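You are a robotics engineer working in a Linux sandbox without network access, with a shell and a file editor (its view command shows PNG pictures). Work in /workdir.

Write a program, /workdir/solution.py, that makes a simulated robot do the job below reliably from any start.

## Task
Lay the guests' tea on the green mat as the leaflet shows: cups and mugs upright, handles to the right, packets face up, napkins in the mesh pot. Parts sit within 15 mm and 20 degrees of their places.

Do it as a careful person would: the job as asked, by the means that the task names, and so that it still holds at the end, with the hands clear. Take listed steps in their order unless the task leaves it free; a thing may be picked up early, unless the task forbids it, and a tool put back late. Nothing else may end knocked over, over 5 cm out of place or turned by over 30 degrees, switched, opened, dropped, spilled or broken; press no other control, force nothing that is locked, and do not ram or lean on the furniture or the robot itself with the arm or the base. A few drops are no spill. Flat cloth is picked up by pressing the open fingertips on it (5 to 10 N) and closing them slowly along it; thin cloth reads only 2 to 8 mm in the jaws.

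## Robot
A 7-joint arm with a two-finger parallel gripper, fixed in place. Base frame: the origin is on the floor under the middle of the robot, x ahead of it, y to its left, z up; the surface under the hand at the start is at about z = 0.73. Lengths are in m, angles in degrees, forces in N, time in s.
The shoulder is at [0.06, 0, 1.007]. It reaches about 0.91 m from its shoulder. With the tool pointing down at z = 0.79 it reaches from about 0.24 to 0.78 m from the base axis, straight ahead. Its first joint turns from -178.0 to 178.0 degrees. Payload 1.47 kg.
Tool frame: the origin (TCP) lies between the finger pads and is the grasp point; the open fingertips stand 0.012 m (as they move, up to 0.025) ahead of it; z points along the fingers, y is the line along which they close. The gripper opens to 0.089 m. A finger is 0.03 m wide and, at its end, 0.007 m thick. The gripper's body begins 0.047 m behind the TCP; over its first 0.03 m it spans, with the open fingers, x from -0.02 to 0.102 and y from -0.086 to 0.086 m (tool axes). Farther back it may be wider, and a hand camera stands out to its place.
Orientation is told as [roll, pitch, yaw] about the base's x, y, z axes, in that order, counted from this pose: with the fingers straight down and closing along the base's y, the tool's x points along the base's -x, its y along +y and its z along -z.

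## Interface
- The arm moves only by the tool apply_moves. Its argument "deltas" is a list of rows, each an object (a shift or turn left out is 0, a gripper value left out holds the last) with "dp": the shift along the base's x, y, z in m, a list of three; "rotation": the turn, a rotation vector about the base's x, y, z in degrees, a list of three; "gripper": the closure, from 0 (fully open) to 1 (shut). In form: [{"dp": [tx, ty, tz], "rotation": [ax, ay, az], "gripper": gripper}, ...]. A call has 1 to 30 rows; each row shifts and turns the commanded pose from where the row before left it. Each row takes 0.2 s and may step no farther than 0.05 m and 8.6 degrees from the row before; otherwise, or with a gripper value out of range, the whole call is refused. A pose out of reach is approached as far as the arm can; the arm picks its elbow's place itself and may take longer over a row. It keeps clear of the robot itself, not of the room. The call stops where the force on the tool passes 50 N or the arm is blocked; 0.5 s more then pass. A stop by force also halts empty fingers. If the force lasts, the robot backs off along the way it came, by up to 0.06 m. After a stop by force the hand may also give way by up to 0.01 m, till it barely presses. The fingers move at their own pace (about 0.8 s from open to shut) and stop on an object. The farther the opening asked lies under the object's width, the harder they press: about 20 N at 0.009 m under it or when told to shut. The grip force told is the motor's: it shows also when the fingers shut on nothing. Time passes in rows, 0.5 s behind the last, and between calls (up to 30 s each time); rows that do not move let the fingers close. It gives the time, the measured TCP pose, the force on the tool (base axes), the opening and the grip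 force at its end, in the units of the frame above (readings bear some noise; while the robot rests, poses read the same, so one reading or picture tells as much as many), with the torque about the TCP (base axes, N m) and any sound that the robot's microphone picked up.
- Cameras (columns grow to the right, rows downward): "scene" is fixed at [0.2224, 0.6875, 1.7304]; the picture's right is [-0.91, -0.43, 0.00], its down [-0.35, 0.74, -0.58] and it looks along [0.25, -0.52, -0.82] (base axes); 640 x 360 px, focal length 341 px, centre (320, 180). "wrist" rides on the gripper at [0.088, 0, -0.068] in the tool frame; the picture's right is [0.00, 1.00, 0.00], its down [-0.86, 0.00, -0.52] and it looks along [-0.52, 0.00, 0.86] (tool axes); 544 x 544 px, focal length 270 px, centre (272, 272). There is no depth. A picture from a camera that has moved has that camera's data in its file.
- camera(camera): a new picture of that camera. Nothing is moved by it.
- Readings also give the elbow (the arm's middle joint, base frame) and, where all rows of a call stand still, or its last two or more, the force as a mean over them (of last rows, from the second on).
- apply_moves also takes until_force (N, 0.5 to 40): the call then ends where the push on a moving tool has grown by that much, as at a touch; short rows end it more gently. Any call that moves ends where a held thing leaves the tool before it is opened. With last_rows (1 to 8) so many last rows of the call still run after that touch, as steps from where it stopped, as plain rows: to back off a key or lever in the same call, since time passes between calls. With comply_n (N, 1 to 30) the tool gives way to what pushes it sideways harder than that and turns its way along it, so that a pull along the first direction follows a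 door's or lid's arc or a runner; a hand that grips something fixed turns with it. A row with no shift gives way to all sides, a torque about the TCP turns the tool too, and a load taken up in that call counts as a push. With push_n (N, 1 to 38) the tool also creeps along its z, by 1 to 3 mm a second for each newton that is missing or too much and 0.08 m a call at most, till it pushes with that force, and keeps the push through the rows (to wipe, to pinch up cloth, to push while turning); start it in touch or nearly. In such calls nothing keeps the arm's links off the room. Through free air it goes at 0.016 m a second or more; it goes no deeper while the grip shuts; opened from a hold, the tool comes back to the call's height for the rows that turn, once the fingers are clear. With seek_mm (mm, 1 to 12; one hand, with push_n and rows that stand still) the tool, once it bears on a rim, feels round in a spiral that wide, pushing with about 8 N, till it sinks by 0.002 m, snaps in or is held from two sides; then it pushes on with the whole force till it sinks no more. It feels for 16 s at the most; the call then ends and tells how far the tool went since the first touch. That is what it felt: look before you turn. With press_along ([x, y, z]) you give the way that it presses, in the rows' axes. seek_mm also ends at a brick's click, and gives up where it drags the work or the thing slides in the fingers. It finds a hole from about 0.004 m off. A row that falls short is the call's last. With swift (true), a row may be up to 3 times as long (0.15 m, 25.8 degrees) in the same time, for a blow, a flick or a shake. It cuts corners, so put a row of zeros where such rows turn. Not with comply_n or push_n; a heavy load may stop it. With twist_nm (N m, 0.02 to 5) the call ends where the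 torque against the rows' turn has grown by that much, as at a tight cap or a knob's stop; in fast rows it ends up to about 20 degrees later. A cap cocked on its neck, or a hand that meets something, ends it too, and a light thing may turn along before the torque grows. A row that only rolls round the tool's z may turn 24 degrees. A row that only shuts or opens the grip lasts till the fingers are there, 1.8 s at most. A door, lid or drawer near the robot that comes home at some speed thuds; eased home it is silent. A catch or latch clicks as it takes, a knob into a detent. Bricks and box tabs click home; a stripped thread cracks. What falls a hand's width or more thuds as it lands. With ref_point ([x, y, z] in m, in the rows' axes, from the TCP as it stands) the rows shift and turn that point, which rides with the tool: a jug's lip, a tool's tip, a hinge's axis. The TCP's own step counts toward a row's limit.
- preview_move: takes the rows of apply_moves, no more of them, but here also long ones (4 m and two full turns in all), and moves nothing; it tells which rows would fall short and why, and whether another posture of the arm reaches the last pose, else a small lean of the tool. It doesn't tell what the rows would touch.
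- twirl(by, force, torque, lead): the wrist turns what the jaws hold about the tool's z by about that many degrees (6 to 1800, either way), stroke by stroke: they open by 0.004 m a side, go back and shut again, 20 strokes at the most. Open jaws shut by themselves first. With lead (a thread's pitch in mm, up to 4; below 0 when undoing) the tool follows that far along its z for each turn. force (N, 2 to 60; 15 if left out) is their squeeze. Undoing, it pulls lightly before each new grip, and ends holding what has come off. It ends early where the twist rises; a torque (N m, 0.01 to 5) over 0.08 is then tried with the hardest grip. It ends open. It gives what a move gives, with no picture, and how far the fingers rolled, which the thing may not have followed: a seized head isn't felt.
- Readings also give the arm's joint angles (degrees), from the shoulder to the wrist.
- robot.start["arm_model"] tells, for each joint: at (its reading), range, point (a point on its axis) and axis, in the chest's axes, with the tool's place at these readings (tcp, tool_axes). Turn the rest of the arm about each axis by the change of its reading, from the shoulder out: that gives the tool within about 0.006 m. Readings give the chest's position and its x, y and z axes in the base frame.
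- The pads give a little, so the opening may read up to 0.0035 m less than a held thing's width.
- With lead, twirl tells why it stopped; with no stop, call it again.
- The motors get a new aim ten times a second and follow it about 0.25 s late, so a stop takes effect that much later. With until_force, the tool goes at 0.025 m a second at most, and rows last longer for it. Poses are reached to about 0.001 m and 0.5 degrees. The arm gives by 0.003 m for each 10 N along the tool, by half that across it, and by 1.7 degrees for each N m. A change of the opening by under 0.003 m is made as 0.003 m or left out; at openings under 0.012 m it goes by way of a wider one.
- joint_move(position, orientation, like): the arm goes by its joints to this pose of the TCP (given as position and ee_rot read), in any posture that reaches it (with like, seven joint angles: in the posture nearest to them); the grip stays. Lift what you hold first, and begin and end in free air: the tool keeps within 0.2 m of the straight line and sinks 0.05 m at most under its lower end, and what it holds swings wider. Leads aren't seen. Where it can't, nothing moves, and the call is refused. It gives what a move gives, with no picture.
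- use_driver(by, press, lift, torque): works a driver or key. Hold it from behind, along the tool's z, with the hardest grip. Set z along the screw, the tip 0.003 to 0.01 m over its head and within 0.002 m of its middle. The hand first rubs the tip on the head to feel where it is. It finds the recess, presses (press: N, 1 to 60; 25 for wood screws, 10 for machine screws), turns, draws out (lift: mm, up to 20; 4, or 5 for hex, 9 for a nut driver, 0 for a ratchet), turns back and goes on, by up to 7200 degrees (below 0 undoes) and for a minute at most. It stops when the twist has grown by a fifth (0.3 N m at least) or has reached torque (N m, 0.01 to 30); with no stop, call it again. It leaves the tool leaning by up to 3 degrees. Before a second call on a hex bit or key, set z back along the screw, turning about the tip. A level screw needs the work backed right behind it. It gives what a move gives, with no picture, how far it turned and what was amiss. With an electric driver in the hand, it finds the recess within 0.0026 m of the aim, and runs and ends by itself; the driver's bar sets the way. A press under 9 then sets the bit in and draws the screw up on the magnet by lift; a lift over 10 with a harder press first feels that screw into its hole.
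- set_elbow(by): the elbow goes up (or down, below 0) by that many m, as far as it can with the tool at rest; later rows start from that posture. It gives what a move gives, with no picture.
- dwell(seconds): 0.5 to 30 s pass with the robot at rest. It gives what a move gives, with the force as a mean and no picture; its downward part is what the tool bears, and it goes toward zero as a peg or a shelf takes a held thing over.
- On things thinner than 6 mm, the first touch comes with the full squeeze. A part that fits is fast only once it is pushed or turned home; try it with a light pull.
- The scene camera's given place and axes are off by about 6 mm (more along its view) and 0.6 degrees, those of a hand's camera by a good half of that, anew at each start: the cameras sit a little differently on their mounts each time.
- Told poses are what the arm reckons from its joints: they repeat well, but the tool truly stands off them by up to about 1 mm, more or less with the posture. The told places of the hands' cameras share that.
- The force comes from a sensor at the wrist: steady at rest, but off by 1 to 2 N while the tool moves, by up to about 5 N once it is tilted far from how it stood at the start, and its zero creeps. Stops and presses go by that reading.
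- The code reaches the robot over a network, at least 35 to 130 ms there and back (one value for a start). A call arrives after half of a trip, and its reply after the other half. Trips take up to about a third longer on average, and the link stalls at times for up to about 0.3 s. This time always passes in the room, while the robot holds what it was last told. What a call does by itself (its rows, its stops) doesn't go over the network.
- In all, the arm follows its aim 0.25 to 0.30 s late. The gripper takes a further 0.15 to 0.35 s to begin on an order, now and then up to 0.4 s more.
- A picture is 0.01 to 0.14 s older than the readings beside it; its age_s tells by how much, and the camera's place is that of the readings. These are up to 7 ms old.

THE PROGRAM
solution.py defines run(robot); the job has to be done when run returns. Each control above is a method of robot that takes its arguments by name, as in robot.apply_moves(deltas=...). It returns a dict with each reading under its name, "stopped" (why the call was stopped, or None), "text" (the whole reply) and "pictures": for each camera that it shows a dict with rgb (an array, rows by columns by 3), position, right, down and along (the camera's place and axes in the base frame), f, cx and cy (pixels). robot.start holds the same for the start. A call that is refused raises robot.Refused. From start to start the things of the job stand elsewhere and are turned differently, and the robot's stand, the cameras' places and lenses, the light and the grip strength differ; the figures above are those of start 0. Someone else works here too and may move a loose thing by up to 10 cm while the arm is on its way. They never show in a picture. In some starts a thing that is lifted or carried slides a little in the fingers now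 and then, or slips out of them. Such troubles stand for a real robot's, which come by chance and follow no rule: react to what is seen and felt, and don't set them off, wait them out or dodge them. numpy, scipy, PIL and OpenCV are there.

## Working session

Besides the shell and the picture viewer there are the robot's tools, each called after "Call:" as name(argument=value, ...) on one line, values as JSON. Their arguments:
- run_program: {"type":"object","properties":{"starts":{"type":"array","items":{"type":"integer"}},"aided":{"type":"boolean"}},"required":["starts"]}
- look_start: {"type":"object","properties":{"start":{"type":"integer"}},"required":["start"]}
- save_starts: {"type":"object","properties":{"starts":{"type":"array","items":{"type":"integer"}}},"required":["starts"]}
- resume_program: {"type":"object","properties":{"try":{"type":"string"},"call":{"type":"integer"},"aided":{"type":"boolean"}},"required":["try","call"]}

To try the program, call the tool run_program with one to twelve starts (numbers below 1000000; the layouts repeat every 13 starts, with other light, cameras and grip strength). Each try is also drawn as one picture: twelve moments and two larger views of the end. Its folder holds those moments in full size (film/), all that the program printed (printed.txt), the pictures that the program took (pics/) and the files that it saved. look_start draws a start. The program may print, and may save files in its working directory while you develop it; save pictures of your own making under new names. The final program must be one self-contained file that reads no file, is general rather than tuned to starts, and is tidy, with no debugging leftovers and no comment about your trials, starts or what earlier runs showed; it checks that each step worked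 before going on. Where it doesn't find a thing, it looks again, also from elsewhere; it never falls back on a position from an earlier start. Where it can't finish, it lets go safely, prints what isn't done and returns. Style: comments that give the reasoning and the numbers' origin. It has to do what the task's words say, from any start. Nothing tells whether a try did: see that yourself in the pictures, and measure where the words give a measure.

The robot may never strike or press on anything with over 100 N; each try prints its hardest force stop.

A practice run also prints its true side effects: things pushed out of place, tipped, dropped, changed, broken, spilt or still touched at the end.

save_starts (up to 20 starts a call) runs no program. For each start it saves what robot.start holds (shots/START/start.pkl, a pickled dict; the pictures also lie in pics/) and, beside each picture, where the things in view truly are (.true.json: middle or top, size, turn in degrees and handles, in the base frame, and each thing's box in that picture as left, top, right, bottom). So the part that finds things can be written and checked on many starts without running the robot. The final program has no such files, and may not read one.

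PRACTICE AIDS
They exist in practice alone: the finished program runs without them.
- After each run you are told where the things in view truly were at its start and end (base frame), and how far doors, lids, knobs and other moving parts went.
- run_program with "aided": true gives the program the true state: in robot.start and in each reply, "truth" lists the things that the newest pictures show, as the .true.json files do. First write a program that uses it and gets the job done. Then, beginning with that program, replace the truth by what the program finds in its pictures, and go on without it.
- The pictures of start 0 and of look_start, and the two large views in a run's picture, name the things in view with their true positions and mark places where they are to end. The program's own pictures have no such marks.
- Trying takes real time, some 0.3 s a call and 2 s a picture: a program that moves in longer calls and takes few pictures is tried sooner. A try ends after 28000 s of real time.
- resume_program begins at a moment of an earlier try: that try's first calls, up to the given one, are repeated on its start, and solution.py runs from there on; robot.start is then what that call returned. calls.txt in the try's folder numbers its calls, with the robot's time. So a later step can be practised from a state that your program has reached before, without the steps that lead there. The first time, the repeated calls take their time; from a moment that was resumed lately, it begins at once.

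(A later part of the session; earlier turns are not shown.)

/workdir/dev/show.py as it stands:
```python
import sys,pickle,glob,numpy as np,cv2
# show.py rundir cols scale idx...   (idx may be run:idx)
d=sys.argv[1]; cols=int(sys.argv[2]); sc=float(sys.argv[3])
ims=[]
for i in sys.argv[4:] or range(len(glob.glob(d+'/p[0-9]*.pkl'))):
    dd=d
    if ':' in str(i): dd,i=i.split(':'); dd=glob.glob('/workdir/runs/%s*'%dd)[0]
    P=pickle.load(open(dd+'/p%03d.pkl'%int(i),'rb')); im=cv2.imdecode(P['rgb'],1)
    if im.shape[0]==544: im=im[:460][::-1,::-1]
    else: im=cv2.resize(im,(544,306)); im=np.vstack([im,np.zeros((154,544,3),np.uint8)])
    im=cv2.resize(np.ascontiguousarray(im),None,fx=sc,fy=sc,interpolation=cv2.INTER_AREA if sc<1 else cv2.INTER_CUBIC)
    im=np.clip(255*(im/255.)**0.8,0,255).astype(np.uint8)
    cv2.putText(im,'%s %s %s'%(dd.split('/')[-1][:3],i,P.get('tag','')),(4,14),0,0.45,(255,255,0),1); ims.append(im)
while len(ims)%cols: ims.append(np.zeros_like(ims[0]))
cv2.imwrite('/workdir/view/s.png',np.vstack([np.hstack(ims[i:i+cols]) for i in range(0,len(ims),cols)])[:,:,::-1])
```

```bash
cd /workdir && sed -n 262,383p src/5_things.py; sed -n 1,100p src/7_planning.py
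```

```text
           patch(circle(0.018, height, 8), SHADED_WHITE)]
    upright = shape(righted, [body, loop], rim, handle_marks(apply(righted, handle[:half])), from_above(height - waist))

    # Between its two quarter turns it lies with the handle up, and is not let out of the jaws.
    laid = shift(z=radius) @ turn(Y, -90) @ shift(z=-waist)
    lying = shape(laid, [body, loop], [], [], None)
    upturned.tipping = tipping(0, waist), laid, lying
    lying.tipping = tipping(0, radius), righted @ inverse(laid), upright

    # Left to itself it rolls till the handle meets the table, so it is gripped 6 mm higher. The
    # frame is under the blue band, which is easy to find.
    def arc(across, depth):
        return arch(across, band - depth, radius)

    rolled = shift(band - waist) @ laid
    flanks = spots(band - np.linspace(0.002, belly - 0.002, 8), (-radius, radius), radius)
    side = [patch(arc(radius, band)[0], BAND_BLUE), ridge(arc(radius, band), -0.3 * YELLOW, 0.0065),
            patch(np.vstack([arc(0.024, depth)[0] for depth in (waist, height - 0.008)]), SHADED_WHITE),
            border((flanks, np.tile(X, (16, 1)))), border(arc(foot, height))]
    fallen = shape(rolled, [body, loop.moved(turn(Z, 118)), loop.moved(turn(Z, -118))],
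                   [trace(circle(0.01, 0.057, 12), BAND_BLUE), trace(circle(0.012, 0.057, 6), WHITE)], side,
                   Grips([(round_grip(band - waist, radius + 0.001, yaw, 0), 0) for yaw in (0, 180)], width, 0.018))
    fallen.tipping = tipping(band - waist, radius + 0.006), righted @ inverse(rolled), upright
    return [upright, upturned, fallen]


# Each thing's shapes, the one that it is to end in first. Sizes are measured in close pictures.
PACKETS = {
    "orange": [packet("orange", ((-0.9, 0.13, 0.21), (0.2, 0.27, 0.40)), ((-1.8, -0.9, -0.16), (-0.7, -0.25, 0.05)))],
    "purple": [packet("purple", ((-0.8, -0.02, -0.16), (0.3, 0.08, -0.06)), ((-1.6, 0.1, -0.8), (-0.4, 0.45, -0.25)))],
    "blue": [packet("blue", ((-0.8, -0.22, -0.08), (0.2, -0.08, 0.01)), ((-1.9, -0.45, -0.55), (-0.8, -0.1, -0.2)))]}
(*SPOON, FACE_DOWN), SAUCER, POT, NAPKINS = spoon(), [saucer()], pot(), napkins()
MUG = vessel("mug", 0.072, 0.0285, 0.071, 0.036,
             [(0.034, 0.010), (0.040, 0.010), (0.046, 0.012), (0.052, 0.018), (0.054, 0.026),
              (0.052, 0.038), (0.047, 0.047), (0.041, 0.052), (0.035, 0.055)])
CUP = vessel("cup", 0.055, 0.018, 0.030, 0.024,
             [(0.034, 0.008), (0.039, 0.008), (0.044, 0.010), (0.048, 0.014), (0.049, 0.019),
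              (0.048, 0.026), (0.044, 0.032), (0.039, 0.036), (0.034, 0.039)])
NESTED = {CUP[0], SAUCER[0]}, {NAPKINS[0], POT[0]}


def leaflet():
    """A board of 420 x 305 mm that leans back by 30 degrees, in a frame under its front edge."""
    board = shift(z=0.006) @ turn(Y, -60)
    front = apply(board, spots((0,), np.linspace(-0.2, 0.2, 21), 0))
    sides = [(apply(board, spots(np.linspace(0.005, 0.1, 10), (0.21 * side,), 0)), np.tile(-side * X, (10, 1)))
             for side in (-1, 1)]
    solids = [Solid(board @ shift(0.15, 0, -0.003), 0.1525, 0.21, 0.004), block(0.0965, 0.21, 0.008, x=0.0965),
              Solid(shift(0.193) @ turn(Y, -99) @ shift(0.134), 0.134, 0.21, 0.004)]
    round_edge = circle(0.008, 0.006, 8)
    paper_on_wood = Mark([round_edge, round_edge * (-1, -1, 1)],
                         lambda colours: likeness(colours[:, 0], WHITE) * likeness(colours[:, 1], WOOD))
    return Shape("leaflet", solids, [paper_on_wood],
                 [edge((front, np.tile(-Y, (21, 1))), 0.4 * LIGHT, 0.003)]
                 + [edge(side, 0.25 * LIGHT, 0.003) for side in sides], None, trust=0.5)


def printed_mat():
    """The mat's border line; its long and its short sides each tell of a shift across them."""
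    points, tangents = polygon(rectangle(*MAT_BORDER), 0.015)
    sides = [ridge((points[which], tangents[which]), 0.2 * LIGHT, 0.003) for which in (tangents.T[:2] != 0)]
    return Shape("mat", [block(*MAT_HALF, 0.001, z=-MAT_THICKNESS)], [], sides, None)


LEAFLET, MAT = leaflet(), printed_mat()


# The task allows 15 mm and 20 degrees; our own measure may be off by 3 mm and 4 degrees.
GOOD, PASSABLE = (0.006, 8), (0.012, 16)


class Part:
    """One thing of the job, with its place, and the part that it is to stand on or in."""

    def __init__(self, shapes, place, base=None):
        self.shapes, self.place, self.base = shapes, place, base
        self.name, self.shape, self.pose = shapes[0].name, None, None
        self.lost = True            # it has to be searched for
        self.tried = []             # grips that failed, in its frame
        self.parked = []            # poses from which it had to be put somewhere else

    def solids(self):
        return [solid.moved(self.pose) for solid in self.shape.solids]

    def target(self):
        """Its place; in a saucer or the pot that is the middle of these, 5 mm up."""
        if self.base is None or not self.base.laid():
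            return self.place
        return shift(*(self.base.pose[:3, 3] + 0.005 * Z - self.place[:3, 3])) @ self.place

    def last_move(self):
        """The grips and the targets that bring it to its place, or None if it has to be turned over first."""
        final = self.shapes[0]
        targets = np.array([self.target() @ turn(Z, yaw) for yaw in range(0, 360, final.period)])
        if self.shape is final:
            return final.grips, targets
        grips, quarter, _ = self.shape.tipping
        return (grips, targets @ quarter) if self.shapes is NAPKINS else None

    def within(self, distance, angle):
        if self.lost or self.shape is not self.shapes[0]:
            return False
        scale = 360 / self.shape.period
        turned = abs(wrap(scale * (bearing(self.pose[:, 0]) - bearing(self.place[:, 0])))) / scale
        return turned < angle and apart(self.pose, self.target()) < distance and apart(self.pose, self.place) < PASSABLE[0]

    def laid(self):
        return self.within(*PASSABLE) and (self.base is None or self.base.laid())


def setting(mat):
    """The parts in the order of the leaflet's steps."""
    def at(place, yaw=0):
        return mat @ shift(*place) @ turn(Z, yaw)

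    # Of two alike, the place farther from where they wait comes first, so none is carried over its twin.
    saucers = [Part(SAUCER, at(place)) for place in SAUCER_PLACES]
    pot = Part(POT, at(POT_PLACE))
    return ([Part(PACKETS[colour], at(place)) for colour, place in FIELDS.items()]
            + [Part(MUG, at(place, -90)) for place in MUG_PLACES[::-1]] + saucers
            + [Part(CUP, saucer.place @ turn(Z, -90), saucer) for saucer in saucers[::-1]]
            + [Part(SPOON, at(place)) for place in SPOON_PLACES[::-1]] + [pot, Part(NAPKINS, pot.place, pot)])

# ---------------------------------------------------------------------------- planning

HOVER = 0.08                        # from here the hand camera sees a thing between the fingertips
SIGHT = 16                          # at this tilt the clear middle of its picture looks straight down


def viewing(point, yaw, slope, distance):
    """The hand pose that shows a point from a distance, along a line that leans by slope."""
    eye = point - distance * hand_at((0, 0, 0), yaw, slope)[:3, 2]
    return hand_at(eye, yaw, slope + SIGHT) @ shift(*-CAMERA_PLACE)


class Planner:
    """Chooses views, grips and routes that the arm can reach without touching anything."""

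    def __init__(self, arm, room):
        self.arm, self.room, self.kinematics = arm, room, arm.kinematics

    def strain(self, hands, width, but=None, grips=None):
        """A cost for each hand pose, infinite where it is out of reach or something is in the way.

        With grips, the way in is checked too.
        """
        joints, hit = self.kinematics.solve(hands)
        if grips:
            hovering, near = self.kinematics.refine(grips.backed(hands, HOVER), joints, 8)
            hit &= near & (hovering[:, 3] > 27) & (hovering[:, 5] > 16)
        costs = np.full(len(hands), np.inf)
        if not hit.any():
            return costs
        hands, joints = hands[hit], joints[hit]
        fingers = carried(hands, np.vstack([finger_balls(width), knuckle_balls(width)]))
        bulk = np.hstack([carried(hands, BODY_BALLS), self.kinematics.wrist_balls(joints)])
        floor, clutter = self.room.headroom(bulk)
        tight, wide = np.full(len(hands), np.inf), floor
        backs = [grips.backed(hands, distance) for distance in (0.025, 0.05, HOVER)] if grips else []
        # The hand comes straight down at the end of its way, and the leaflet leans over the table beside it.
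        backs += [shift(z=rise) @ (backs or [hands])[-1] for rise in (0.025, 0.05, 0.075, 0.1)]
        for back in [hands] + backs:
            back = np.pad((back - hands)[:, None, :3, 3], ((0, 0), (0, 0), (0, 1)))
            tight = np.minimum(tight, self.room.gap(fingers + back, but))
            wide = np.minimum(wide, self.room.gap(bulk + back, but))
        # The map of clutter is rough, so it only counts against a pose and does not rule it out.
        cost = (1.5 * ramp(tight, 0.008, 0) + 1.5 * ramp(wide, 0.03, 0.004) + 2 * ramp(clutter, 0.006, -0.006)
                + 2 * ramp(self.room.headroom(fingers)[1], 0.001, -0.008)
                + 0.5 * ramp(np.abs(joints[:, 6]), 90, 170) + 0.5 * ramp(np.abs(joints[:, 4]), 45, 115)
                + ramp(joints[:, 3], 45, 27) + ramp(joints[:, 3], 160, 175) + ramp(joints[:, 5], 28, 20))
        costs[hit] = np.where((tight > 0) & (wide > 0.004), cost, np.inf)
        return costs

    def views(self, point, distance, but=None, avoid=()):
        """Hand poses that show the point from about that far, best first; avoid lists used camera places."""
        options = np.array(list(itertools.product(range(-180, 180, 20), (0, -12, 12, 25, 40), (0, 0.06, 0.13))))
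        hands = np.array([viewing(point, yaw_of(self.arm.aim) + spin, slope, distance + extra)
                          for spin, slope, extra in options])
        costs = np.abs(options) @ (1 / 200, 1 / 25, 1 / 0.08) + self.strain(hands, OPEN)
        eyes = apply(hands, [CAMERA_PLACE])[:, 0]
        for used in avoid:
            costs += 3 * ramp(norm(eyes - used), 0.12, 0.04)
        # The sight line is checked from the point's side, for a ring round it.
        for spot in point + circle(0.04, 0, 6):
            costs += 0.6 * self.room.hidden(spot, eyes, self.room.solids(but))
        return [hands[index] for index in cheapest(costs, 8)]

    def picks(self, part, grips):
        """The cost of each grip on the part as it lies; those like one that failed cost more."""
        costs = grips.costs + self.strain(part.pose @ grips.hands, grips.opening, part, grips)
        for turns in grips.turns:
            swept = apply(part.pose @ turns, part.shape.balls[:, :3])
            room = np.minimum(self.room.lookup(self.room.uncluttered, swept).min(axis=1),
                              self.room.gap(carried(part.pose @ turns, part.shape.balls), part))
            costs += 3 * ramp(room, 0.003, -0.006)
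        for failed in part.tried:
            costs += [1.5 * ramp(unlikeness(hand, failed), 0.03, 0) for hand in grips.hands]
        return costs

    def transfer(self, part, grips, targets, extra=0.0):
        """The best grip (a tool pose in the part's frame) and target (that frame at the end), or None."""
        picks = self.picks(part, grips)
        best = cheapest(picks, max(8, 600 // len(targets)))
        if not best:
            return None
        places = (targets[:, None] @ grips.hands[best]).reshape(-1, 4, 4)
        costs = self.strain(places, grips.release, part, grips).reshape(len(targets), -1)
        spin = np.abs(wrap(yaw_of(places).reshape(costs.shape) - yaw_of(part.pose @ grips.hands[best])))
        costs += picks[best] + np.reshape(extra, (-1, 1)) + spin / 400
        for _ in range(8):
            index = costs.argmin()
            if np.isinf(costs.flat[index]):
                break
            hand, target = grips.hands[best[index % len(best)]], targets[index // len(best)]
            pick = part.pose @ hand
            start = pick, self.kinematics.solve(pick[None])[0][0]
            if self.route(target @ hand, (part, grips, hand), start) is not None:
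                return hand, target
            costs[:, index % len(best)] += 0.5
            costs[index // len(best)] += 0.5
            costs.flat[index] = np.inf
        return None
```

```bash
cd /workdir && cat src/3_pictures.py src/4_finding.py; ls runs | tail -30; cat dev/l.sh
```

```text
# ---------------------------------------------------------------------------- pictures

# Colours are given as lightness, red over green, and green over blue. All are logarithms, which
# turns a camera's brightness and tint into offsets; white paper is about (0, 0, 0).
TO_COLOUR = np.array([[1 / 3, 1 / 3, 1 / 3], [1, -1, 0], [0, 1, -1]])
LIGHT, RED, YELLOW = np.eye(3)


class Shot:
    """A picture's colours, with the camera's pose. Pixels that the hand hides are NaN."""

    def __init__(self, picture, hand=None, width=OPEN, mounting=np.eye(4), tint=0.0):
        self.pose = shift(*picture["position"])
        self.pose[:3, :3] = np.column_stack([picture["right"], picture["down"], picture["along"]])
        self.pose = self.pose @ mounting
        self.focal, self.centre = picture["f"], np.array([picture["cx"], picture["cy"]]) - 0.5
        # A slight blur and 6 added counts keep down the grain.
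        smooth = cv2.GaussianBlur(picture["rgb"].astype(np.float32), (0, 0), 0.7) + 6
        self.colours = (np.log(smooth) @ TO_COLOUR.T - tint).astype(np.float32)
        if hand is not None:
            hidden = np.zeros(self.colours.shape[:2], np.uint8)
            corners = np.array(list(itertools.product((-1, 1), repeat=3)))
            for balls, side in itertools.product((finger_balls(width), knuckle_balls(width)), (-1, 1)):
                balls = balls[balls[:, 1] * side > 0]
                points = (balls[:, None, :3] + (balls[:, None, 3:] + 0.001) * corners).reshape(-1, 3)
                cv2.fillConvexPoly(hidden, cv2.convexHull(self.pixels(apply(hand, points)).astype(np.int32)), 1)
            hidden[int(0.8 * len(hidden)):] = 1         # the gripper's body fills the lowest fifth
            self.colours[hidden > 0] = np.nan

    def pixels(self, points):
        local = (points - self.pose[:3, 3]) @ self.pose[:3, :3]
        return local[..., :2] * (self.focal / np.maximum(local[..., 2:], 0.005)) + self.centre

    def at(self, pixels):
        """The colours at an array (n, m, 2) of pixels, NaN where they are not seen."""
        pixels = pixels.astype(np.float32)
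        return np.concatenate([cv2.remap(self.colours, pixels[first:first + 30000], None, cv2.INTER_LINEAR,
                                         borderValue=(np.nan,) * 3) for first in range(0, len(pixels), 30000)])

    def sample(self, points):
        return self.at(self.pixels(points))


def ramp(values, low, high):
    return np.clip((values - low) / (high - low), 0, 1)


def grid(centre, half_x, half_y, step):
    """A level grid (n, m, 3) of points in the frame of a pose."""
    x, y = np.meshgrid(*(np.arange(-round(half / step), round(half / step) + 1) * step
                         for half in (half_x, half_y)), indexing="ij")
    return apply(centre, np.stack([x, y, 0 * x], axis=-1))


# ---------------------------------------------------------------------------- the mat

# What is printed on the mat, in its frame, measured in close pictures.
MAT_HALF, MAT_THICKNESS = (0.155, 0.210), 0.004
MAT_BORDER = (0.151, 0.206)
FIELDS = {"orange": (0.082, 0.075), "purple": (0.082, 0.0), "blue": (0.082, -0.075)}
MUG_PLACES = (0.085, 0.166), (0.085, -0.152)
SAUCER_PLACES = (-0.075, 0.141), (-0.075, -0.105)
SPOON_PLACES = (-0.0755, 0.068), (-0.0755, -0.178)
POT_PLACE = (-0.045, 0.0)
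MAT_COLOUR = np.array([-1.03, -0.42, 0.19])
MAT_RINGS = ([(place, 0.033) for place in MUG_PLACES] + [(place, 0.056) for place in SAUCER_PLACES]
             + [(POT_PLACE, 0.040)])


def find_mat(shot, height):
    """The mat's pose to about a grid step, and a score up to 1.

    It is a green rectangle with the three fields as a gap in its far half.
    """
    step = 0.005
    points = grid(shift(0.25, 0, height), 0.95, 1.1, step)
    _, red, yellow = np.moveaxis(np.nan_to_num(shot.sample(points)), -1, 0)
    greenness = ramp((np.minimum(-red, yellow) - red) / 2, 0.05, 0.2) * (yellow > 0)
    best = (0.0, None)
    for yaw in range(-180, 180, 3):
        x, y, _ = np.moveaxis(grid(turn(Z, -yaw), 0.3, 0.3, step), -1, 0)
        beyond = np.maximum(np.abs(x) - MAT_HALF[0], np.abs(y) - MAT_HALF[1])
        pattern = np.where(beyond < 0, 1.0, np.where(beyond < 0.025, -1.0, 0.0))
        pattern[(np.abs(x - FIELDS["purple"][0]) < 0.061) & (np.abs(y) < 0.107)] = -1
        scores = cv2.filter2D(greenness, -1, pattern / (pattern > 0).sum())
        if scores.max() > best[0]:
            best = scores.max(), shift(*points[np.unravel_index(scores.argmax(), scores.shape)]) @ turn(Z, yaw)
    return best


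def calibrate(shots, mat, mounted=False):
    """Fits the mat's pose, and unless that is known the hand camera's mounting, to the printed lines.

    Returns both, and the share of the lines that lie within a pixel of where they should.
    """
    lines = [polygon(rectangle(*MAT_BORDER), 0.008)]
    lines += [polygon(circle(radius) + (*place, 0), 0.008) for place, radius in MAT_RINGS]
    points, tangents = (np.vstack(column) for column in zip(*lines))
    told = [shot.pose for shot in shots]

    def unpack(values):
        return shift(*values[:3]) @ mat @ turn(Z, values[3]), nudge(values[4:])

    def project(values, points):
        pose, mounting = unpack(values)
        for shot, camera in zip(shots, told):
            shot.pose = camera @ mounting
        return np.array([shot.pixels(apply(pose, points)) for shot in shots])

    # How far each value may be off: the mat roughly found, the mounting as the interface says.
    doubt = np.array([0.02, 0.02, 0.003, 5, 0.004, 0.004, 0.01, 0.5, 0.5, 0.5])
    if mounted:
        doubt[[2, 4, 5, 6, 7, 8, 9]] /= 100
    values = np.zeros(10)
    for reach in (12, 8, 4, 3, 3):
        pixels = project(values, points)
        across = unit(project(values, points + 0.001 * tangents) - pixels)[..., ::-1] * (1, -1)
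        steps = np.arange(-reach - 2, reach + 2.1, 0.25)
        light = np.array([shot.at(start[:, None] + way[:, None] * steps[:, None])[..., 0]
                          for shot, start, way in zip(shots, pixels, across)])
        ridge = np.nan_to_num(light[..., 8:-8] - np.maximum(light[..., :-16], light[..., 16:]))
        ridge = ndimage.gaussian_filter1d(ridge, 2)
        seen = ridge.max(axis=-1) > 0.1
        found = pixels + across * steps[8:-8][ridge.argmax(axis=-1)][..., None]

        def misses(values):
            return np.r_[((project(values, points) - found) * across).sum(axis=-1)[seen], 0.5 * values / doubt]

        values = optimize.least_squares(misses, values, x_scale=doubt, loss="cauchy", f_scale=reach / 6).x
    good = (np.abs(misses(values)[:-10]) < 1).sum()
    return *unpack(values), good / np.isfinite(light).all(axis=-1).sum()

# ---------------------------------------------------------------------------- finding things

# Colours as ranges (low, high), from pictures of the things in light and in shade.
WHITE = (-1.15, -0.06, -0.05), (0.6, 0.07, 0.10)
SHADED_WHITE = (-3.0, -0.08, -0.08), (0.6, 0.09, 0.16)
BLACK = (-4.0, -0.15, -0.15), (-1.5, 0.30, 0.22)
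MESH = (-4.0, -0.15, -0.15), (-1.3, 0.18, 0.18)
WOOD = (-1.9, 0.27, 0.12), (-0.9, 0.40, 0.33)
BRASS = (-1.6, 0.05, 0.58), (0.0, 0.36, 1.5)
GREEN = (-1.6, -0.52, 0.10), (-0.7, -0.28, 0.27)
BAND_BLUE = (-2.3, -0.70, -1.0), (-0.4, 0.02, -0.14)


def likeness(colours, wanted):
    """1 within the wanted range, falling to 0 a little outside."""
    excess = np.maximum(np.float32(wanted[0]) - colours, colours - np.float32(wanted[1]))
    return np.clip(1 - (excess / np.float32((0.25, 0.05, 0.05))).max(axis=-1), 0, 1)


class Mark:
    """Something to be seen on a thing: n groups of k probes (k, n, 3) in its frame, and a test of their colours."""

    def __init__(self, probes, test):
        self.probes, self.test = np.array(probes, float), test

    def score(self, shots, poses):
        """How well the mark shows, from 0 to 1, with the thing at each of the poses."""
        points = apply(poses, self.probes.reshape(-1, 3))
        answers = np.hstack([self.test(shot.sample(points).reshape(len(poses), *self.probes.shape)) for shot in shots])
        # A third of it may be out of sight for free.
        return np.nansum(answers, axis=1) / np.maximum(np.isfinite(answers).sum(axis=1), 0.67 * self.probes.shape[1])


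def patch(points, colour):
    """Points of a given colour."""
    return Mark([points], lambda colours: likeness(colours[:, 0], colour))


def trace(points, colour):
    """Points of which at least one has a given colour."""
    return Mark(points[:, None], lambda colours: likeness(colours, colour).max(axis=1))


def contrast(inner, outer, step):
    """All the inner probes stand out from all the outer ones; step is a clear difference in colour."""
    weights = np.float32(step / (step @ step))

    def test(colours):
        values = colours @ weights
        return np.tanh(np.maximum(values[:, :len(inner)].min(axis=1) - values[:, len(inner):].max(axis=1), 0))

    return Mark([*inner, *outer], test)


def even(points, others):
    """Pairs of points that are equally light, as on one flat face."""
    return Mark([points, others], lambda colours: 1 - ramp(np.abs((colours[:, 0] - colours[:, 1]) @ LIGHT), 0.05, 0.15))


def edge(line, step, gap=0.0018):
    """An outline, running anticlockwise, whose inside stands out from its outside."""
    points, outward = line[0], unit(np.cross(line[1], Z))
    return contrast([points - gap * outward], [points + gap * outward], step)


def border(line, gap=0.0018):
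    """An outline across which the colour changes either way, and more than it does along it."""
    points, along, outward = line[0], gap * line[1], gap * unit(np.cross(line[1], Z))

    def test(colours):
        over, beside = (norm((colours[:, k] - colours[:, k + 1]) * np.float32((1, 2, 2))) for k in (0, 2))
        return np.tanh(np.maximum(over - beside, 0) / 0.05)

    return Mark([points - outward, points + outward, points - along - outward, points + along - outward], test)


def ridge(line, step, gap, inner=(0,)):
    """A line that stands out from what lies on both sides of it, at each of the inner offsets."""
    points, across = line[0], unit(np.cross(line[1], Z))
    return contrast([points + off * across for off in inner], [points - gap * across, points + gap * across], step)


def ring(radius, z, count=24):
    points = circle(radius, z, count)
    return points, unit(np.cross(Z, points))


def arch(radius, x, z):
    """A line over the top of a cylinder that lies along x with its axis at z."""
    angles = np.radians(np.linspace(-55, 55, 9))
    return np.column_stack([np.full(9, x), radius * np.sin(angles), z + radius * np.cos(angles)]), np.tile(Y, (9, 1))


def upright_poses(points, yaws):
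    poses = np.tile(np.eye(4), (len(points), 1, 1))
    poses[:, :3, :3] = Rotation.from_rotvec(np.outer(yaws, Z), degrees=True).as_matrix()
    poses[:, :3, 3] = points
    return poses


def rate(marks, shots, poses):
    """The geometric mean of the marks' scores, so that none may be missing."""
    return np.exp(np.mean([np.log(mark.score(shots, poses) + 0.01) for mark in marks], axis=0))


def polish(shape, shots, pose, marks=None):
    """Climbs from a pose to the one near it that fits the marks best. Returns its score and that pose."""
    steps = np.array(list(itertools.product((0, -1, 1), (0, -1, 1), (0, -1, 1) if shape.marks else (0,))))
    for size in (2, 1, 0.5, 0.25):
        for _ in range(6):
            poses = pose @ upright_poses(0.001 * size * steps * (1, 1, 0), 1.5 * size * steps[:, 2])
            scores = rate(marks or shape.round_marks + shape.marks, shots, poses)
            pose = poses[scores.argmax()]
            if scores.argmax() == 0:
                break
    return scores.max(), pose


def search(shape, shots, points, yaws=range(0, 360, 6)):
    """Tries the shape at the points (3 mm apart) and turns. Gives (score, pose), best first.

    Marks that look alike from all sides thin out the points before the turns are tried.
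    """
    def sift(poses, scores, marks):
        for mark in marks:
            if len(poses):
                answers = mark.score(shots, poses)
                poses, scores = poses[answers > 0.15], (scores * answers)[answers > 0.15]
        best = np.argsort(-scores)[:1500]
        return poses[best], scores[best]

    poses, scores = sift(upright_poses(points, np.zeros(len(points))), np.ones(len(points)), shape.round_marks)
    if shape.marks:
        turns = np.array([turn(Z, yaw) for yaw in yaws])
        poses, _ = sift((poses[:, None] @ turns).reshape(-1, 4, 4), np.repeat(scores, len(turns)), shape.marks)
    found = []
    while len(poses) and len(found) < 6:
        found.append(polish(shape, shots, poses[0]))
        poses = poses[norm(poses[:, :3, 3] - poses[0, :3, 3]) > 0.02]
    return sorted(found, key=lambda item: -item[0])
021_start57
021_start58
021_start59
021_start61
021_start63
022_start53
023_start53
024_start53
025_start64
025_start65
025_start66
025_start67
025_start68
025_start69
025_start70
025_start71
025_start72
025_start73
025_start74
025_start76
026_start77
026_start78
026_start79
026_start80
026_start81
026_start82
026_start83
026_start85
026_start86
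026_start88
#!/bin/bash
# l.sh [run-prefix] [pattern]: compact log
d=$(ls -d /workdir/runs/$1* | tail -1)
sed -E "s/np.float64//g; s/, /,/g" $d/log.txt | grep -E "${2:-.}" | cut -c1-${3:-190}
```

```bash
cd /workdir && ls runs/026_start83 | head; dev/l.sh 026_start83 . 220 | grep -n -i -E "mug" | head -70
```

```text
calls.txt
film
film.png
log.txt
p000.pkl
p001.pkl
p002.pkl
p003.pkl
p004.pkl
p005.pkl
41:FOUND mug ('(0.008 0.301 -0.004 171)',1)
42:FOUND mug ('(0.021 0.395 -0.004 -180)',1)
191:  #142 pic 23 look mug
198:LOOK mug 1 (0.007 0.303 -0.004 168) ERR [0.3 1.7] dyaw -0 tilt 180 foot 0.734
199:FETCH mug [0.    0.    0.049] yaw 0 lean 0
208:  #151 pic 24 fetch mug
215:DROP mug 8 15 (-0.033 0.235 0.063 148)
218:PRINT mishap fetch mug | forced drop 35
224:  #164 pic 25 look mug
226:NOT THERE mug
230:LOOK mug 2 (-0.017 0.212 -0.004 85) ERR [12.8 24.1] dyaw -90 tilt 91 foot 0.721
231:FETCH mug [-0.019  0.     0.046] yaw -0 lean 30
235:  #168 pic 26 fetch mug
238:PRINT mishap fetch mug | the fingers met something
242:  #174 pic 27 look mug
244:NOT THERE mug
245:LOOK mug 2 (-0.017 0.213 -0.004 80) ERR [12.6 25.4] dyaw -93 tilt 91 foot 0.721
246:FETCH mug [-0.019  0.     0.046] yaw -0 lean 30
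250:  #178 pic 28 fetch mug
253:PRINT mishap fetch mug | the fingers met something
257:  #184 pic 29 look mug
259:NOT THERE mug
260:LOOK mug 2 (-0.018 0.213 -0.004 82) ERR [11.6 24.9] dyaw -92 tilt 91 foot 0.721
261:FETCH mug [-0.019  0.     0.046] yaw -0 lean 30
267:PRINT mishap fetch mug | the fingers met something
271:  #193 pic 30 look mug
273:NOT THERE mug
274:LOOK mug 2 (-0.018 0.213 -0.004 81) ERR [11.8 24.9] dyaw -92 tilt 91 foot 0.721
275:FETCH mug [-0.019  0.     0.046] yaw -0 lean 30
281:PRINT mishap fetch mug | the fingers met something
319:  #228 pic 34 look mug
323:LOOK mug 1 (0.020 0.395 -0.004 177) ERR [0.  0.9] dyaw -0 tilt 180 foot 0.734
324:FETCH mug [-0.    -0.     0.049] yaw 180 lean 0
330:  #234 pic 35 fetch mug
343:  #246 pic 36 look mug
347:LOOK mug 1 (-0.064 0.065 0.000 118) ERR [ 0.7 -0.6] dyaw -2 tilt 180 foot 0.734
348:FETCH mug [0.006 0.    0.047] yaw -0 lean 30
356:  #254 pic 37 fetch mug
389:  #285 pic 38 look mug
391:NOT THERE mug
393:LOOK mug 0 (-0.091 0.067 0.000 -71) ERR [-1.3 -0.2] dyaw 1 tilt 0 foot 0.734
394:FETCH mug [-0.    -0.     0.049] yaw 180 lean 0
397:  #288 pic 39 fetch mug
410:  #300 pic 40 look mug
412:LOOK mug 0 (0.084 0.166 0.000 -88) ERR [-1.6 -0.1] dyaw 3 tilt 0 foot 0.734
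414:  #302 pic 41 look mug
416:NOT THERE mug
420:LOOK mug 2 (-0.019 0.213 -0.004 81) ERR [11.6 25.1] dyaw -91 tilt 91 foot 0.721
421:FETCH mug [-0.026  0.     0.043] yaw 0 lean 0
430:PRINT mishap fetch mug | the fingers met something
433:  #313 pic 42 look mug
435:LOOK mug 2 (-0.018 0.213 -0.004 80) ERR [13.  24.9] dyaw -91 tilt 91 foot 0.721
436:FETCH mug [-0.026 -0.     0.043] yaw 180 lean 0
451:PRINT mishap fetch mug | the fingers met something
457:  #333 pic 43 look mug
461:LOOK mug 2 (-0.018 0.213 -0.004 80) ERR [13.  24.9] dyaw -92 tilt 91 foot 0.721
462:FETCH mug [-0.026  0.     0.043] yaw 0 lean 0
471:PRINT mishap fetch mug | the fingers met something
474:  #344 pic 44 look mug
476:LOOK mug 2 (-0.019 0.213 -0.004 81) ERR [12.  25.1] dyaw -91 tilt 91 foot 0.721
477:FETCH mug [-0.026 -0.     0.043] yaw 180 lean 0
491:PRINT mishap fetch mug | the fingers met something
556:NOT THERE mug
709:NOT THERE mug
711:NOT THERE mug
721:NOT THERE mug
825:  #617 pic 70 look mug
827:NOT THERE mug
829:LOOK mug 2 (-0.017 0.213 -0.004 80) ERR [13.7 25.1] dyaw -91 tilt 91 foot 0.721
830:FETCH mug [-0.019  0.     0.046] yaw -0 lean 30
```

```bash
cd /workdir && cat dev/wrap.py | head -80; cat dev/hooks.py | head -120; cat dev/drop.py
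```

```text
# ======== dev wrapper
import pickle as _pk, time as _time, traceback as _tb
_L=open('log.txt','w')
def say(*a): _L.write(' '.join(map(str,a))+'\n'); _L.flush()
class Rec:
    def __init__(s,robot): s._r=robot; s.start=robot.start; s.Refused=robot.Refused; s.n=0; s.calls=0; s.last=robot.start; s.truth=robot.start.get('truth'); s.tag=''; s.cal=s.note=None; _pk.dump(robot.start,open('start.pkl','wb'))
    def __getattr__(s,name):
        def f(**kw):
            s.calls+=1
            r=getattr(s._r,name)(**kw)
            if r.get('truth'): s.truth=r['truth']
            if name=='camera':
                P=dict(r['pictures'][kw['camera']]); P['rgb']=cv2.imencode('.png',P['rgb'])[1]
                _pk.dump(dict(P,reading={k:v for k,v in s.last.items() if k not in('pictures','text','truth')},truth=s.truth,call=s.calls,tag=s.tag,cal=s.cal,note=s.note),open('p%03d.pkl'%s.n,'wb')); say('  #%d pic %d %s'%(s.calls,s.n,s.tag)); s.n+=1
            elif 'position' in r:
                s.last=r; d=kw.get('deltas',[])
                say('  #%d %s n%d%s t%.0f p%s F%s w%.4f/%.0f q%s %s'%(s.calls,name[:5],len(d),' g' if d and 'gripper' in d[0] else ' u' if 'until_force' in kw else '',r['t'],r['position'],r['wrist_force'],r['grip_width'],r['grasp_force'],np.round(r['joint angles']).astype(int).tolist(),(r['stopped'] or '')[:110]),{k:v for k,v in r.items() if 'sound' in k or 'hear' in k} or '')
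            return r
        return f
_print=print
def print(*a): say('PRINT',*a); _print(*a)
def _ix(p,sh): return (p.shapes+[sh]).index(sh)
_NAMES={'mug':'banded mug','cup':'banded cup','saucer':'banded saucer','spoon':'brass spoon','pot':'small mesh pot','napkins':'napkin bundle'}
def _true(job,part,near=None):
    n=_NAMES.get(part.name,part.name.replace(' packet',' snack packet')); near=part.pose[:3,3] if near is None else near
    c=[t for t in job.robot.truth or [] if t['name']==n]
    return min(c,key=lambda t:norm(np.array(t['centre'])[:2]-near[:2])) if c else None
def _cmp(job,part):
    t=_true(job,part)
    if t is None: return ''
    y=t['yaw']+(90 if 'packet' in part.name or 'napkin' in part.name else 0); c=np.array(t['centre'],float)
    if part.name in('cup','mug') and t['tilt']%180<20: c[:2]-=np.array([np.cos(np.radians(y)),np.sin(np.radians(y))])*(t['size'][0]-.058)/2
    k=360/part.shape.period
    return 'ERR %s dyaw %.0f tilt %s foot %.3f'%(np.round(1000*(part.pose[:2,3]-c[:2]),1),wrap(k*(bearing(part.pose[:,0])-y))/k if k<3 else 0,t['tilt'],t['foot_top_z'][0])
def _uv(job,p): q=inverse(job.room.mat)@p; return '(%.3f %.3f %.3f %.0f)'%(*q[:3,3],bearing(q[:,0]))
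def _hook(cls,name,before=None,after=None):
    if not hasattr(cls,name): return
    f=getattr(cls,name)
    def g(s,*a,**k):
        if before: before(s,*a,**k)
        t=_time.process_time(); r=f(s,*a,**k); _T[name]=_T.get(name,0)+_time.process_time()-t
        if after: after(s,r,*a,**k)
        return r
    setattr(cls,name,g)
_T={}
def _tag(t): return lambda s,*a,**k:setattr(s.robot,'tag',t+(' '+a[0].name if a and isinstance(a[0],Part) else ''))
_hook(Job,'survey',_tag('survey'),lambda s,r:[say('FOUND',p.name,p.pose is not None and (_uv(s,p.pose),_ix(p,p.shape))) for p in s.room.parts]+[say('FIX',[_uv(s,f.pose) for f in s.room.fixtures[2:]])])
_hook(Job,'hunt',_tag('hunt'),lambda s,r,p:setattr(s.robot,'tag','look '+p.name))
_hook(Job,'look',_tag('look'),lambda s,r,p,*a,**k:say('LOOK',p.name,_ix(p,p.shape),_uv(s,p.pose),_cmp(s,p)))
_hook(Job,'finds',None,lambda s,r,p,*a,**k:s.robot.tag!='survey' and say('  finds',[(round(float(x[0]),2),_ix(p,x[1]),_uv(s,x[2])) for x in r][:4]))
_hook(Job,'fetch',lambda s,p,g,h:(_tag('fetch')(s,p),say('FETCH',p.name,np.round(h[:3,3],3),'yaw %.0f lean %.0f'%(yaw_of(h),np.degrees(np.arccos(-h[2,2]))))))
_hook(Job,'deliver',lambda s,t,*a,**k:say('DELIVER',_uv(s,t)))
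for _n in('strain','route','views','transfer','free_spots'): _hook(Planner,_n)
_hook(Room,'note')
_hook(Job,'recover',lambda s:print('mishap',s.robot.tag,'|',str(__import__('sys').exc_info()[1])[:60]))
_hook(Job,'still_there',None,lambda s,r,p,*a:r or say('NOT THERE',p.name))
_hook(Job,'draw_near',None,lambda s,r,p:say('DRAW',p.name,r))
_hook(Job,'view',lambda s,pt,d,p=None,*a:p is None and setattr(s.robot,'tag','final'))
_touch=Job.touch
def _t(s,goal,force):
    if s.held and DEV_PICS: s.robot.tag='held '+s.held[0].name; s.robot.note=dict(hand=s.held[2],shape=(s.held[0].shapes+[s.held[0].shape]).index(s.held[0].shape)); s.picture()
    return _touch(s,goal,force)
Job.touch=_t
def _sz(s,p,g,h):
    if DEV_PICS: s.robot.tag='at '+p.name; s.robot.note=dict(hand=h,shape=(p.shapes+[p.shape]).index(p.shape)); s.picture()
_hook(Job,'seize',_sz)
_shoot=Job.picture
def _p(s): s.robot.cal=(s.room.mat if s.room else None,s.mounting,s.tint); return _shoot(s)
Job.picture=_p
DEV_PICS=False
_run=run
def run(robot):
    R=Rec(robot)
    try: _run(R)
    except Exception: say(_tb.format_exc()); _print(_tb.format_exc()[-600:])
    say('CPU',{k:round(v,1) for k,v in _T.items()},round(_time.process_time()))
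_hook(Job,'face_down',None,lambda s,r,p,sh:say('FACE',r,round(float(rim_light(sh,p.pose)),2)))
_hook(Room,'move_mat',None,lambda s,r,m:say('MAT MOVED',np.round(m[:3,3],4),round(bearing(m[:,0]),1)))
_hook(Arm,'change_posture',lambda s,p:say('POSTURE',s.joints.round()))
_rng=np.random.default_rng(int(_time.time()*1000)%100000+__import__('os').getpid())
_drive=Job.drive
def _d(s,path):
    if s.held and len(path)>3 and _rng.random()<DROP:
        k=int(_rng.integers(2,len(path))); _drive(s,path[:k]); g=s.held[1]
        say('DROP',s.held[0].name,k,len(path),_uv(s,s.arm.pose@inverse(s.held[2])))
        s.arm.grip(min(OPEN,g.width+.012)); s.arm.grip(max(0,g.width-.015))
        raise Mishap('forced drop %d'%_rng.integers(99))
    _drive(s,path)
Job.drive=_d
DROP=.2
```

```bash
cd /workdir && sed -n '224,254p;414,452p' runs/026_start83/log.txt | sed -E "s/np.float64//g; s/, /,/g" | cut -c1-230; python3 dev/show.py runs/026_start83 2 1.3 25 26 27 41
```

```text
  #164 pic 25 look mug
  finds [(0.94,2,'(-0.017 0.212 -0.004 85)')]
NOT THERE mug
  finds []
NOT THERE cup
  finds [(0.87,1,'(-0.105 0.321 -0.004 170)')]
LOOK mug 2 (-0.017 0.212 -0.004 85) ERR [12.8 24.1] dyaw -90 tilt 91 foot 0.721
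FETCH mug [-0.019  0.     0.046] yaw -0 lean 30
  #165 apply n1 g t306 p[0.4138,0.2089,0.9262] F[0.7,-0.6,0.3] w0.0747/0 q[16,-9,7,135,21,55,-98]  
  #166 apply n10 t309 p[0.4744,0.2672,0.89] F[-0.4,-0.5,0.5] w0.0747/0 q[25,19,10,104,-4,71,-61]  
  #167 apply n9 t311 p[0.407,0.2281,0.8566] F[-1.5,0.7,0.6] w0.0747/0 q[36,15,8,117,-23,73,-30]  
  #168 pic 26 fetch mug
  #169 apply n4 u t314 p[0.4066,0.2278,0.8235] F[-1.4,0.7,1.0] w0.0747/0 q[36,19,8,118,-24,68,-28] stopped in row 3: the force on the tool changed by as much as was asked; the commanded pose now lies on the ro 
  #170 apply n2 t314 p[0.4071,0.2278,0.8568] F[-1.6,0.6,0.5] w0.0747/0 q[36,15,8,117,-22,73,-30]  
PRINT mishap fetch mug | the fingers met something
  #171 apply n1 g t316 p[0.4075,0.228,0.8563] F[-1.5,0.5,0.7] w0.0887/0 q[36,15,8,117,-22,73,-30]  
  #172 apply n10 t319 p[0.393,0.2069,0.8895] F[-0.2,-0.3,0.4] w0.0887/0 q[27,-2,6,131,0,60,-54]  
  #173 apply n9 t321 p[0.4042,0.1809,0.9193] F[0.7,-0.7,0.6] w0.0887/0 q[24,-17,-3,145,18,46,-76]  
  #174 pic 27 look mug
  finds [(0.93,2,'(-0.017 0.213 -0.004 80)')]
NOT THERE mug
LOOK mug 2 (-0.017 0.213 -0.004 80) ERR [12.6 25.4] dyaw -93 tilt 91 foot 0.721
FETCH mug [-0.019  0.     0.046] yaw -0 lean 30
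  #175 apply n1 g t325 p[0.4042,0.1811,0.9193] F[0.6,-0.7,0.4] w0.0747/0 q[24,-17,-3,145,18,47,-76]  
  #176 apply n10 t328 p[0.485,0.2081,0.8864] F[-0.3,-0.3,0.4] w0.0747/0 q[28,14,0,112,-2,65,-56]  
  #177 apply n9 t330 p[0.4059,0.229,0.8565] F[-1.3,0.5,0.8] w0.0747/0 q[41,16,2,116,-19,74,-28]  
  #178 pic 28 fetch mug
  #179 apply n4 u t332 p[0.4055,0.2289,0.8222] F[-2.1,0.4,1.9] w0.0752/0 q[40,20,2,117,-20,69,-26] stopped in row 3: the force on the tool changed by as much as was asked; the commanded pose now lies on the ro 
  #180 apply n2 t334 p[0.4053,0.2298,0.8566] F[-1.5,0.3,0.4] w0.0747/0 q[41,16,3,115,-19,74,-27]  
PRINT mishap fetch mug | the fingers met something
  #181 apply n1 g t335 p[0.4055,0.2294,0.8565] F[-1.5,0.5,0.5] w0.0887/0 q[41,16,3,115,-19,74,-27]  
  #302 pic 41 look mug
  finds [(0.93,2,'(-0.019 0.213 -0.004 81)')]
NOT THERE mug
  finds [(1.0,0,'(0.085 0.167 0.000 -93)')]
NOT THERE cup
  finds []
LOOK mug 2 (-0.019 0.213 -0.004 81) ERR [11.6 25.1] dyaw -91 tilt 91 foot 0.721
FETCH mug [-0.026  0.     0.043] yaw 0 lean 0
  #303 apply n1 g t577 p[0.4085,0.1817,0.9196] F[0.9,-0.9,0.6] w0.0747/0 q[9,-15,12,142,24,50,-85]  
  #304 apply n7 t579 p[0.4057,0.2025,0.8836] F[0.2,-0.5,0.5] w0.0747/0 q[9,-8,18,140,13,46,-67]  
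  #305 set_e n0 t580 p[0.4057,0.2024,0.8837] F[0.5,-0.7,0.7] w0.0747/0 q[9,-8,18,140,13,46,-67]  
  #306 apply n6 t582 p[0.4026,0.2231,0.8538] F[0.0,-0.1,0.4] w0.0747/0 q[10,-2,23,139,1,42,-49]  
  #307 set_e n0 t583 p[0.4027,0.2229,0.8539] F[0.0,0.1,0.4] w0.0747/0 q[10,-2,23,139,1,42,-49]  
  #308 apply n4 u t585 p[0.4031,0.2226,0.816] F[-0.4,-0.3,0.8] w0.0752/1 q[10,4,23,141,-2,36,-47] stopped in row 3: the force on the tool changed by as much as was asked; the commanded pose now lies on the ro 
  #309 apply n2 t586 p[0.4021,0.2222,0.854] F[0.0,-0.5,0.6] w0.0747/0 q[10,-2,23,139,1,42,-49]  
  #310 set_e n0 t587 p[0.4025,0.2222,0.854] F[-0.3,-0.2,0.5] w0.0747/0 q[10,-2,23,139,1,42,-49]  
PRINT mishap fetch mug | the fingers met something
  #311 apply n1 g t589 p[0.4025,0.2222,0.854] F[0.0,-0.3,0.5] w0.0887/0 q[10,-2,23,139,1,42,-49]  
  #312 apply n11 t592 p[0.3961,0.1832,0.9204] F[0.6,-0.7,0.5] w0.0887/0 q[11,-19,11,147,24,47,-75]  
  #313 pic 42 look mug
  finds [(0.91,2,'(-0.018 0.213 -0.004 80)')]
LOOK mug 2 (-0.018 0.213 -0.004 80) ERR [13.  24.9] dyaw -91 tilt 91 foot 0.721
FETCH mug [-0.026 -0.     0.043] yaw 180 lean 0
  #314 apply n1 g t594 p[0.3963,0.1832,0.9205] F[0.7,-0.6,0.6] w0.0747/0 q[11,-19,11,146,24,47,-75]  
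  #315 apply n11 t597 p[0.3972,0.1898,0.9091] F[0.4,-0.7,0.6] w0.0747/0 q[7,-16,18,145,22,47,-41]  
  #316 set_e n0 t598 p[0.3972,0.19,0.9093] F[0.3,-0.8,0.6] w0.0747/0 q[7,-16,17,145,23,47,-41]  
  #317 apply n11 t601 p[0.398,0.1967,0.8969] F[0.5,-0.8,0.6] w0.0747/0 q[2,-14,24,144,21,46,-4]  
  #318 set_e n0 t602 p[0.398,0.1967,0.8969] F[0.3,-0.7,0.8] w0.0747/0 q[2,-14,24,144,21,46,-4]  
  #319 apply n10 t604 p[0.3994,0.2033,0.8852] F[0.2,-0.5,0.6] w0.0747/0 q[-1,-11,29,142,17,45,31]  
  #320 set_e n0 t605 p[0.3991,0.2035,0.8849] F[0.2,-0.5,0.6] w0.0747/0 q[-1,-11,29,143,17,45,31]  
  #321 apply n10 t608 p[0.4015,0.2099,0.8735] F[0.2,-0.5,0.3] w0.0747/0 q[-4,-8,34,141,13,44,67]  
  #322 set_e n0 t609 p[0.4014,0.2099,0.8735] F[0.4,-0.3,0.6] w0.0747/0 q[-4,-8,34,141,13,44,67]  
  #323 apply n10 t612 p[0.4037,0.2223,0.8541] F[-0.1,-0.3,0.7] w0.0747/0 q[-7,-2,40,139,2,42,131]  
  #324 set_e n0 t612 p[0.4036,0.2222,0.8541] F[-0.2,-0.3,0.7] w0.0747/0 q[-7,-2,40,139,2,42,131]  
  #325 apply n4 u t615 p[0.4033,0.2228,0.8171] F[-0.6,0.6,2.1] w0.0752/1 q[-6,4,39,141,-5,36,136] stopped in row 3: the force on the tool changed by as much as was asked; the commanded pose now lies on the ro 
  #326 apply n2 t616 p[0.4037,0.2218,0.8537] F[-0.3,-0.8,0.7] w0.0747/0 q[-6,-2,39,139,2,42,131]  
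  #327 set_e n0 t617 p[0.4038,0.222,0.8538] F[0.1,-0.2,0.6] w0.0747/0 q[-6,-2,39,139,2,43,131]  
PRINT mishap fetch mug | the fingers met something
  #328 apply n1 g t618 p[0.4038,0.222,0.8538] F[0.0,-0.2,0.6] w0.0887/0 q[-6,-2,39,139,2,43,131]  
```

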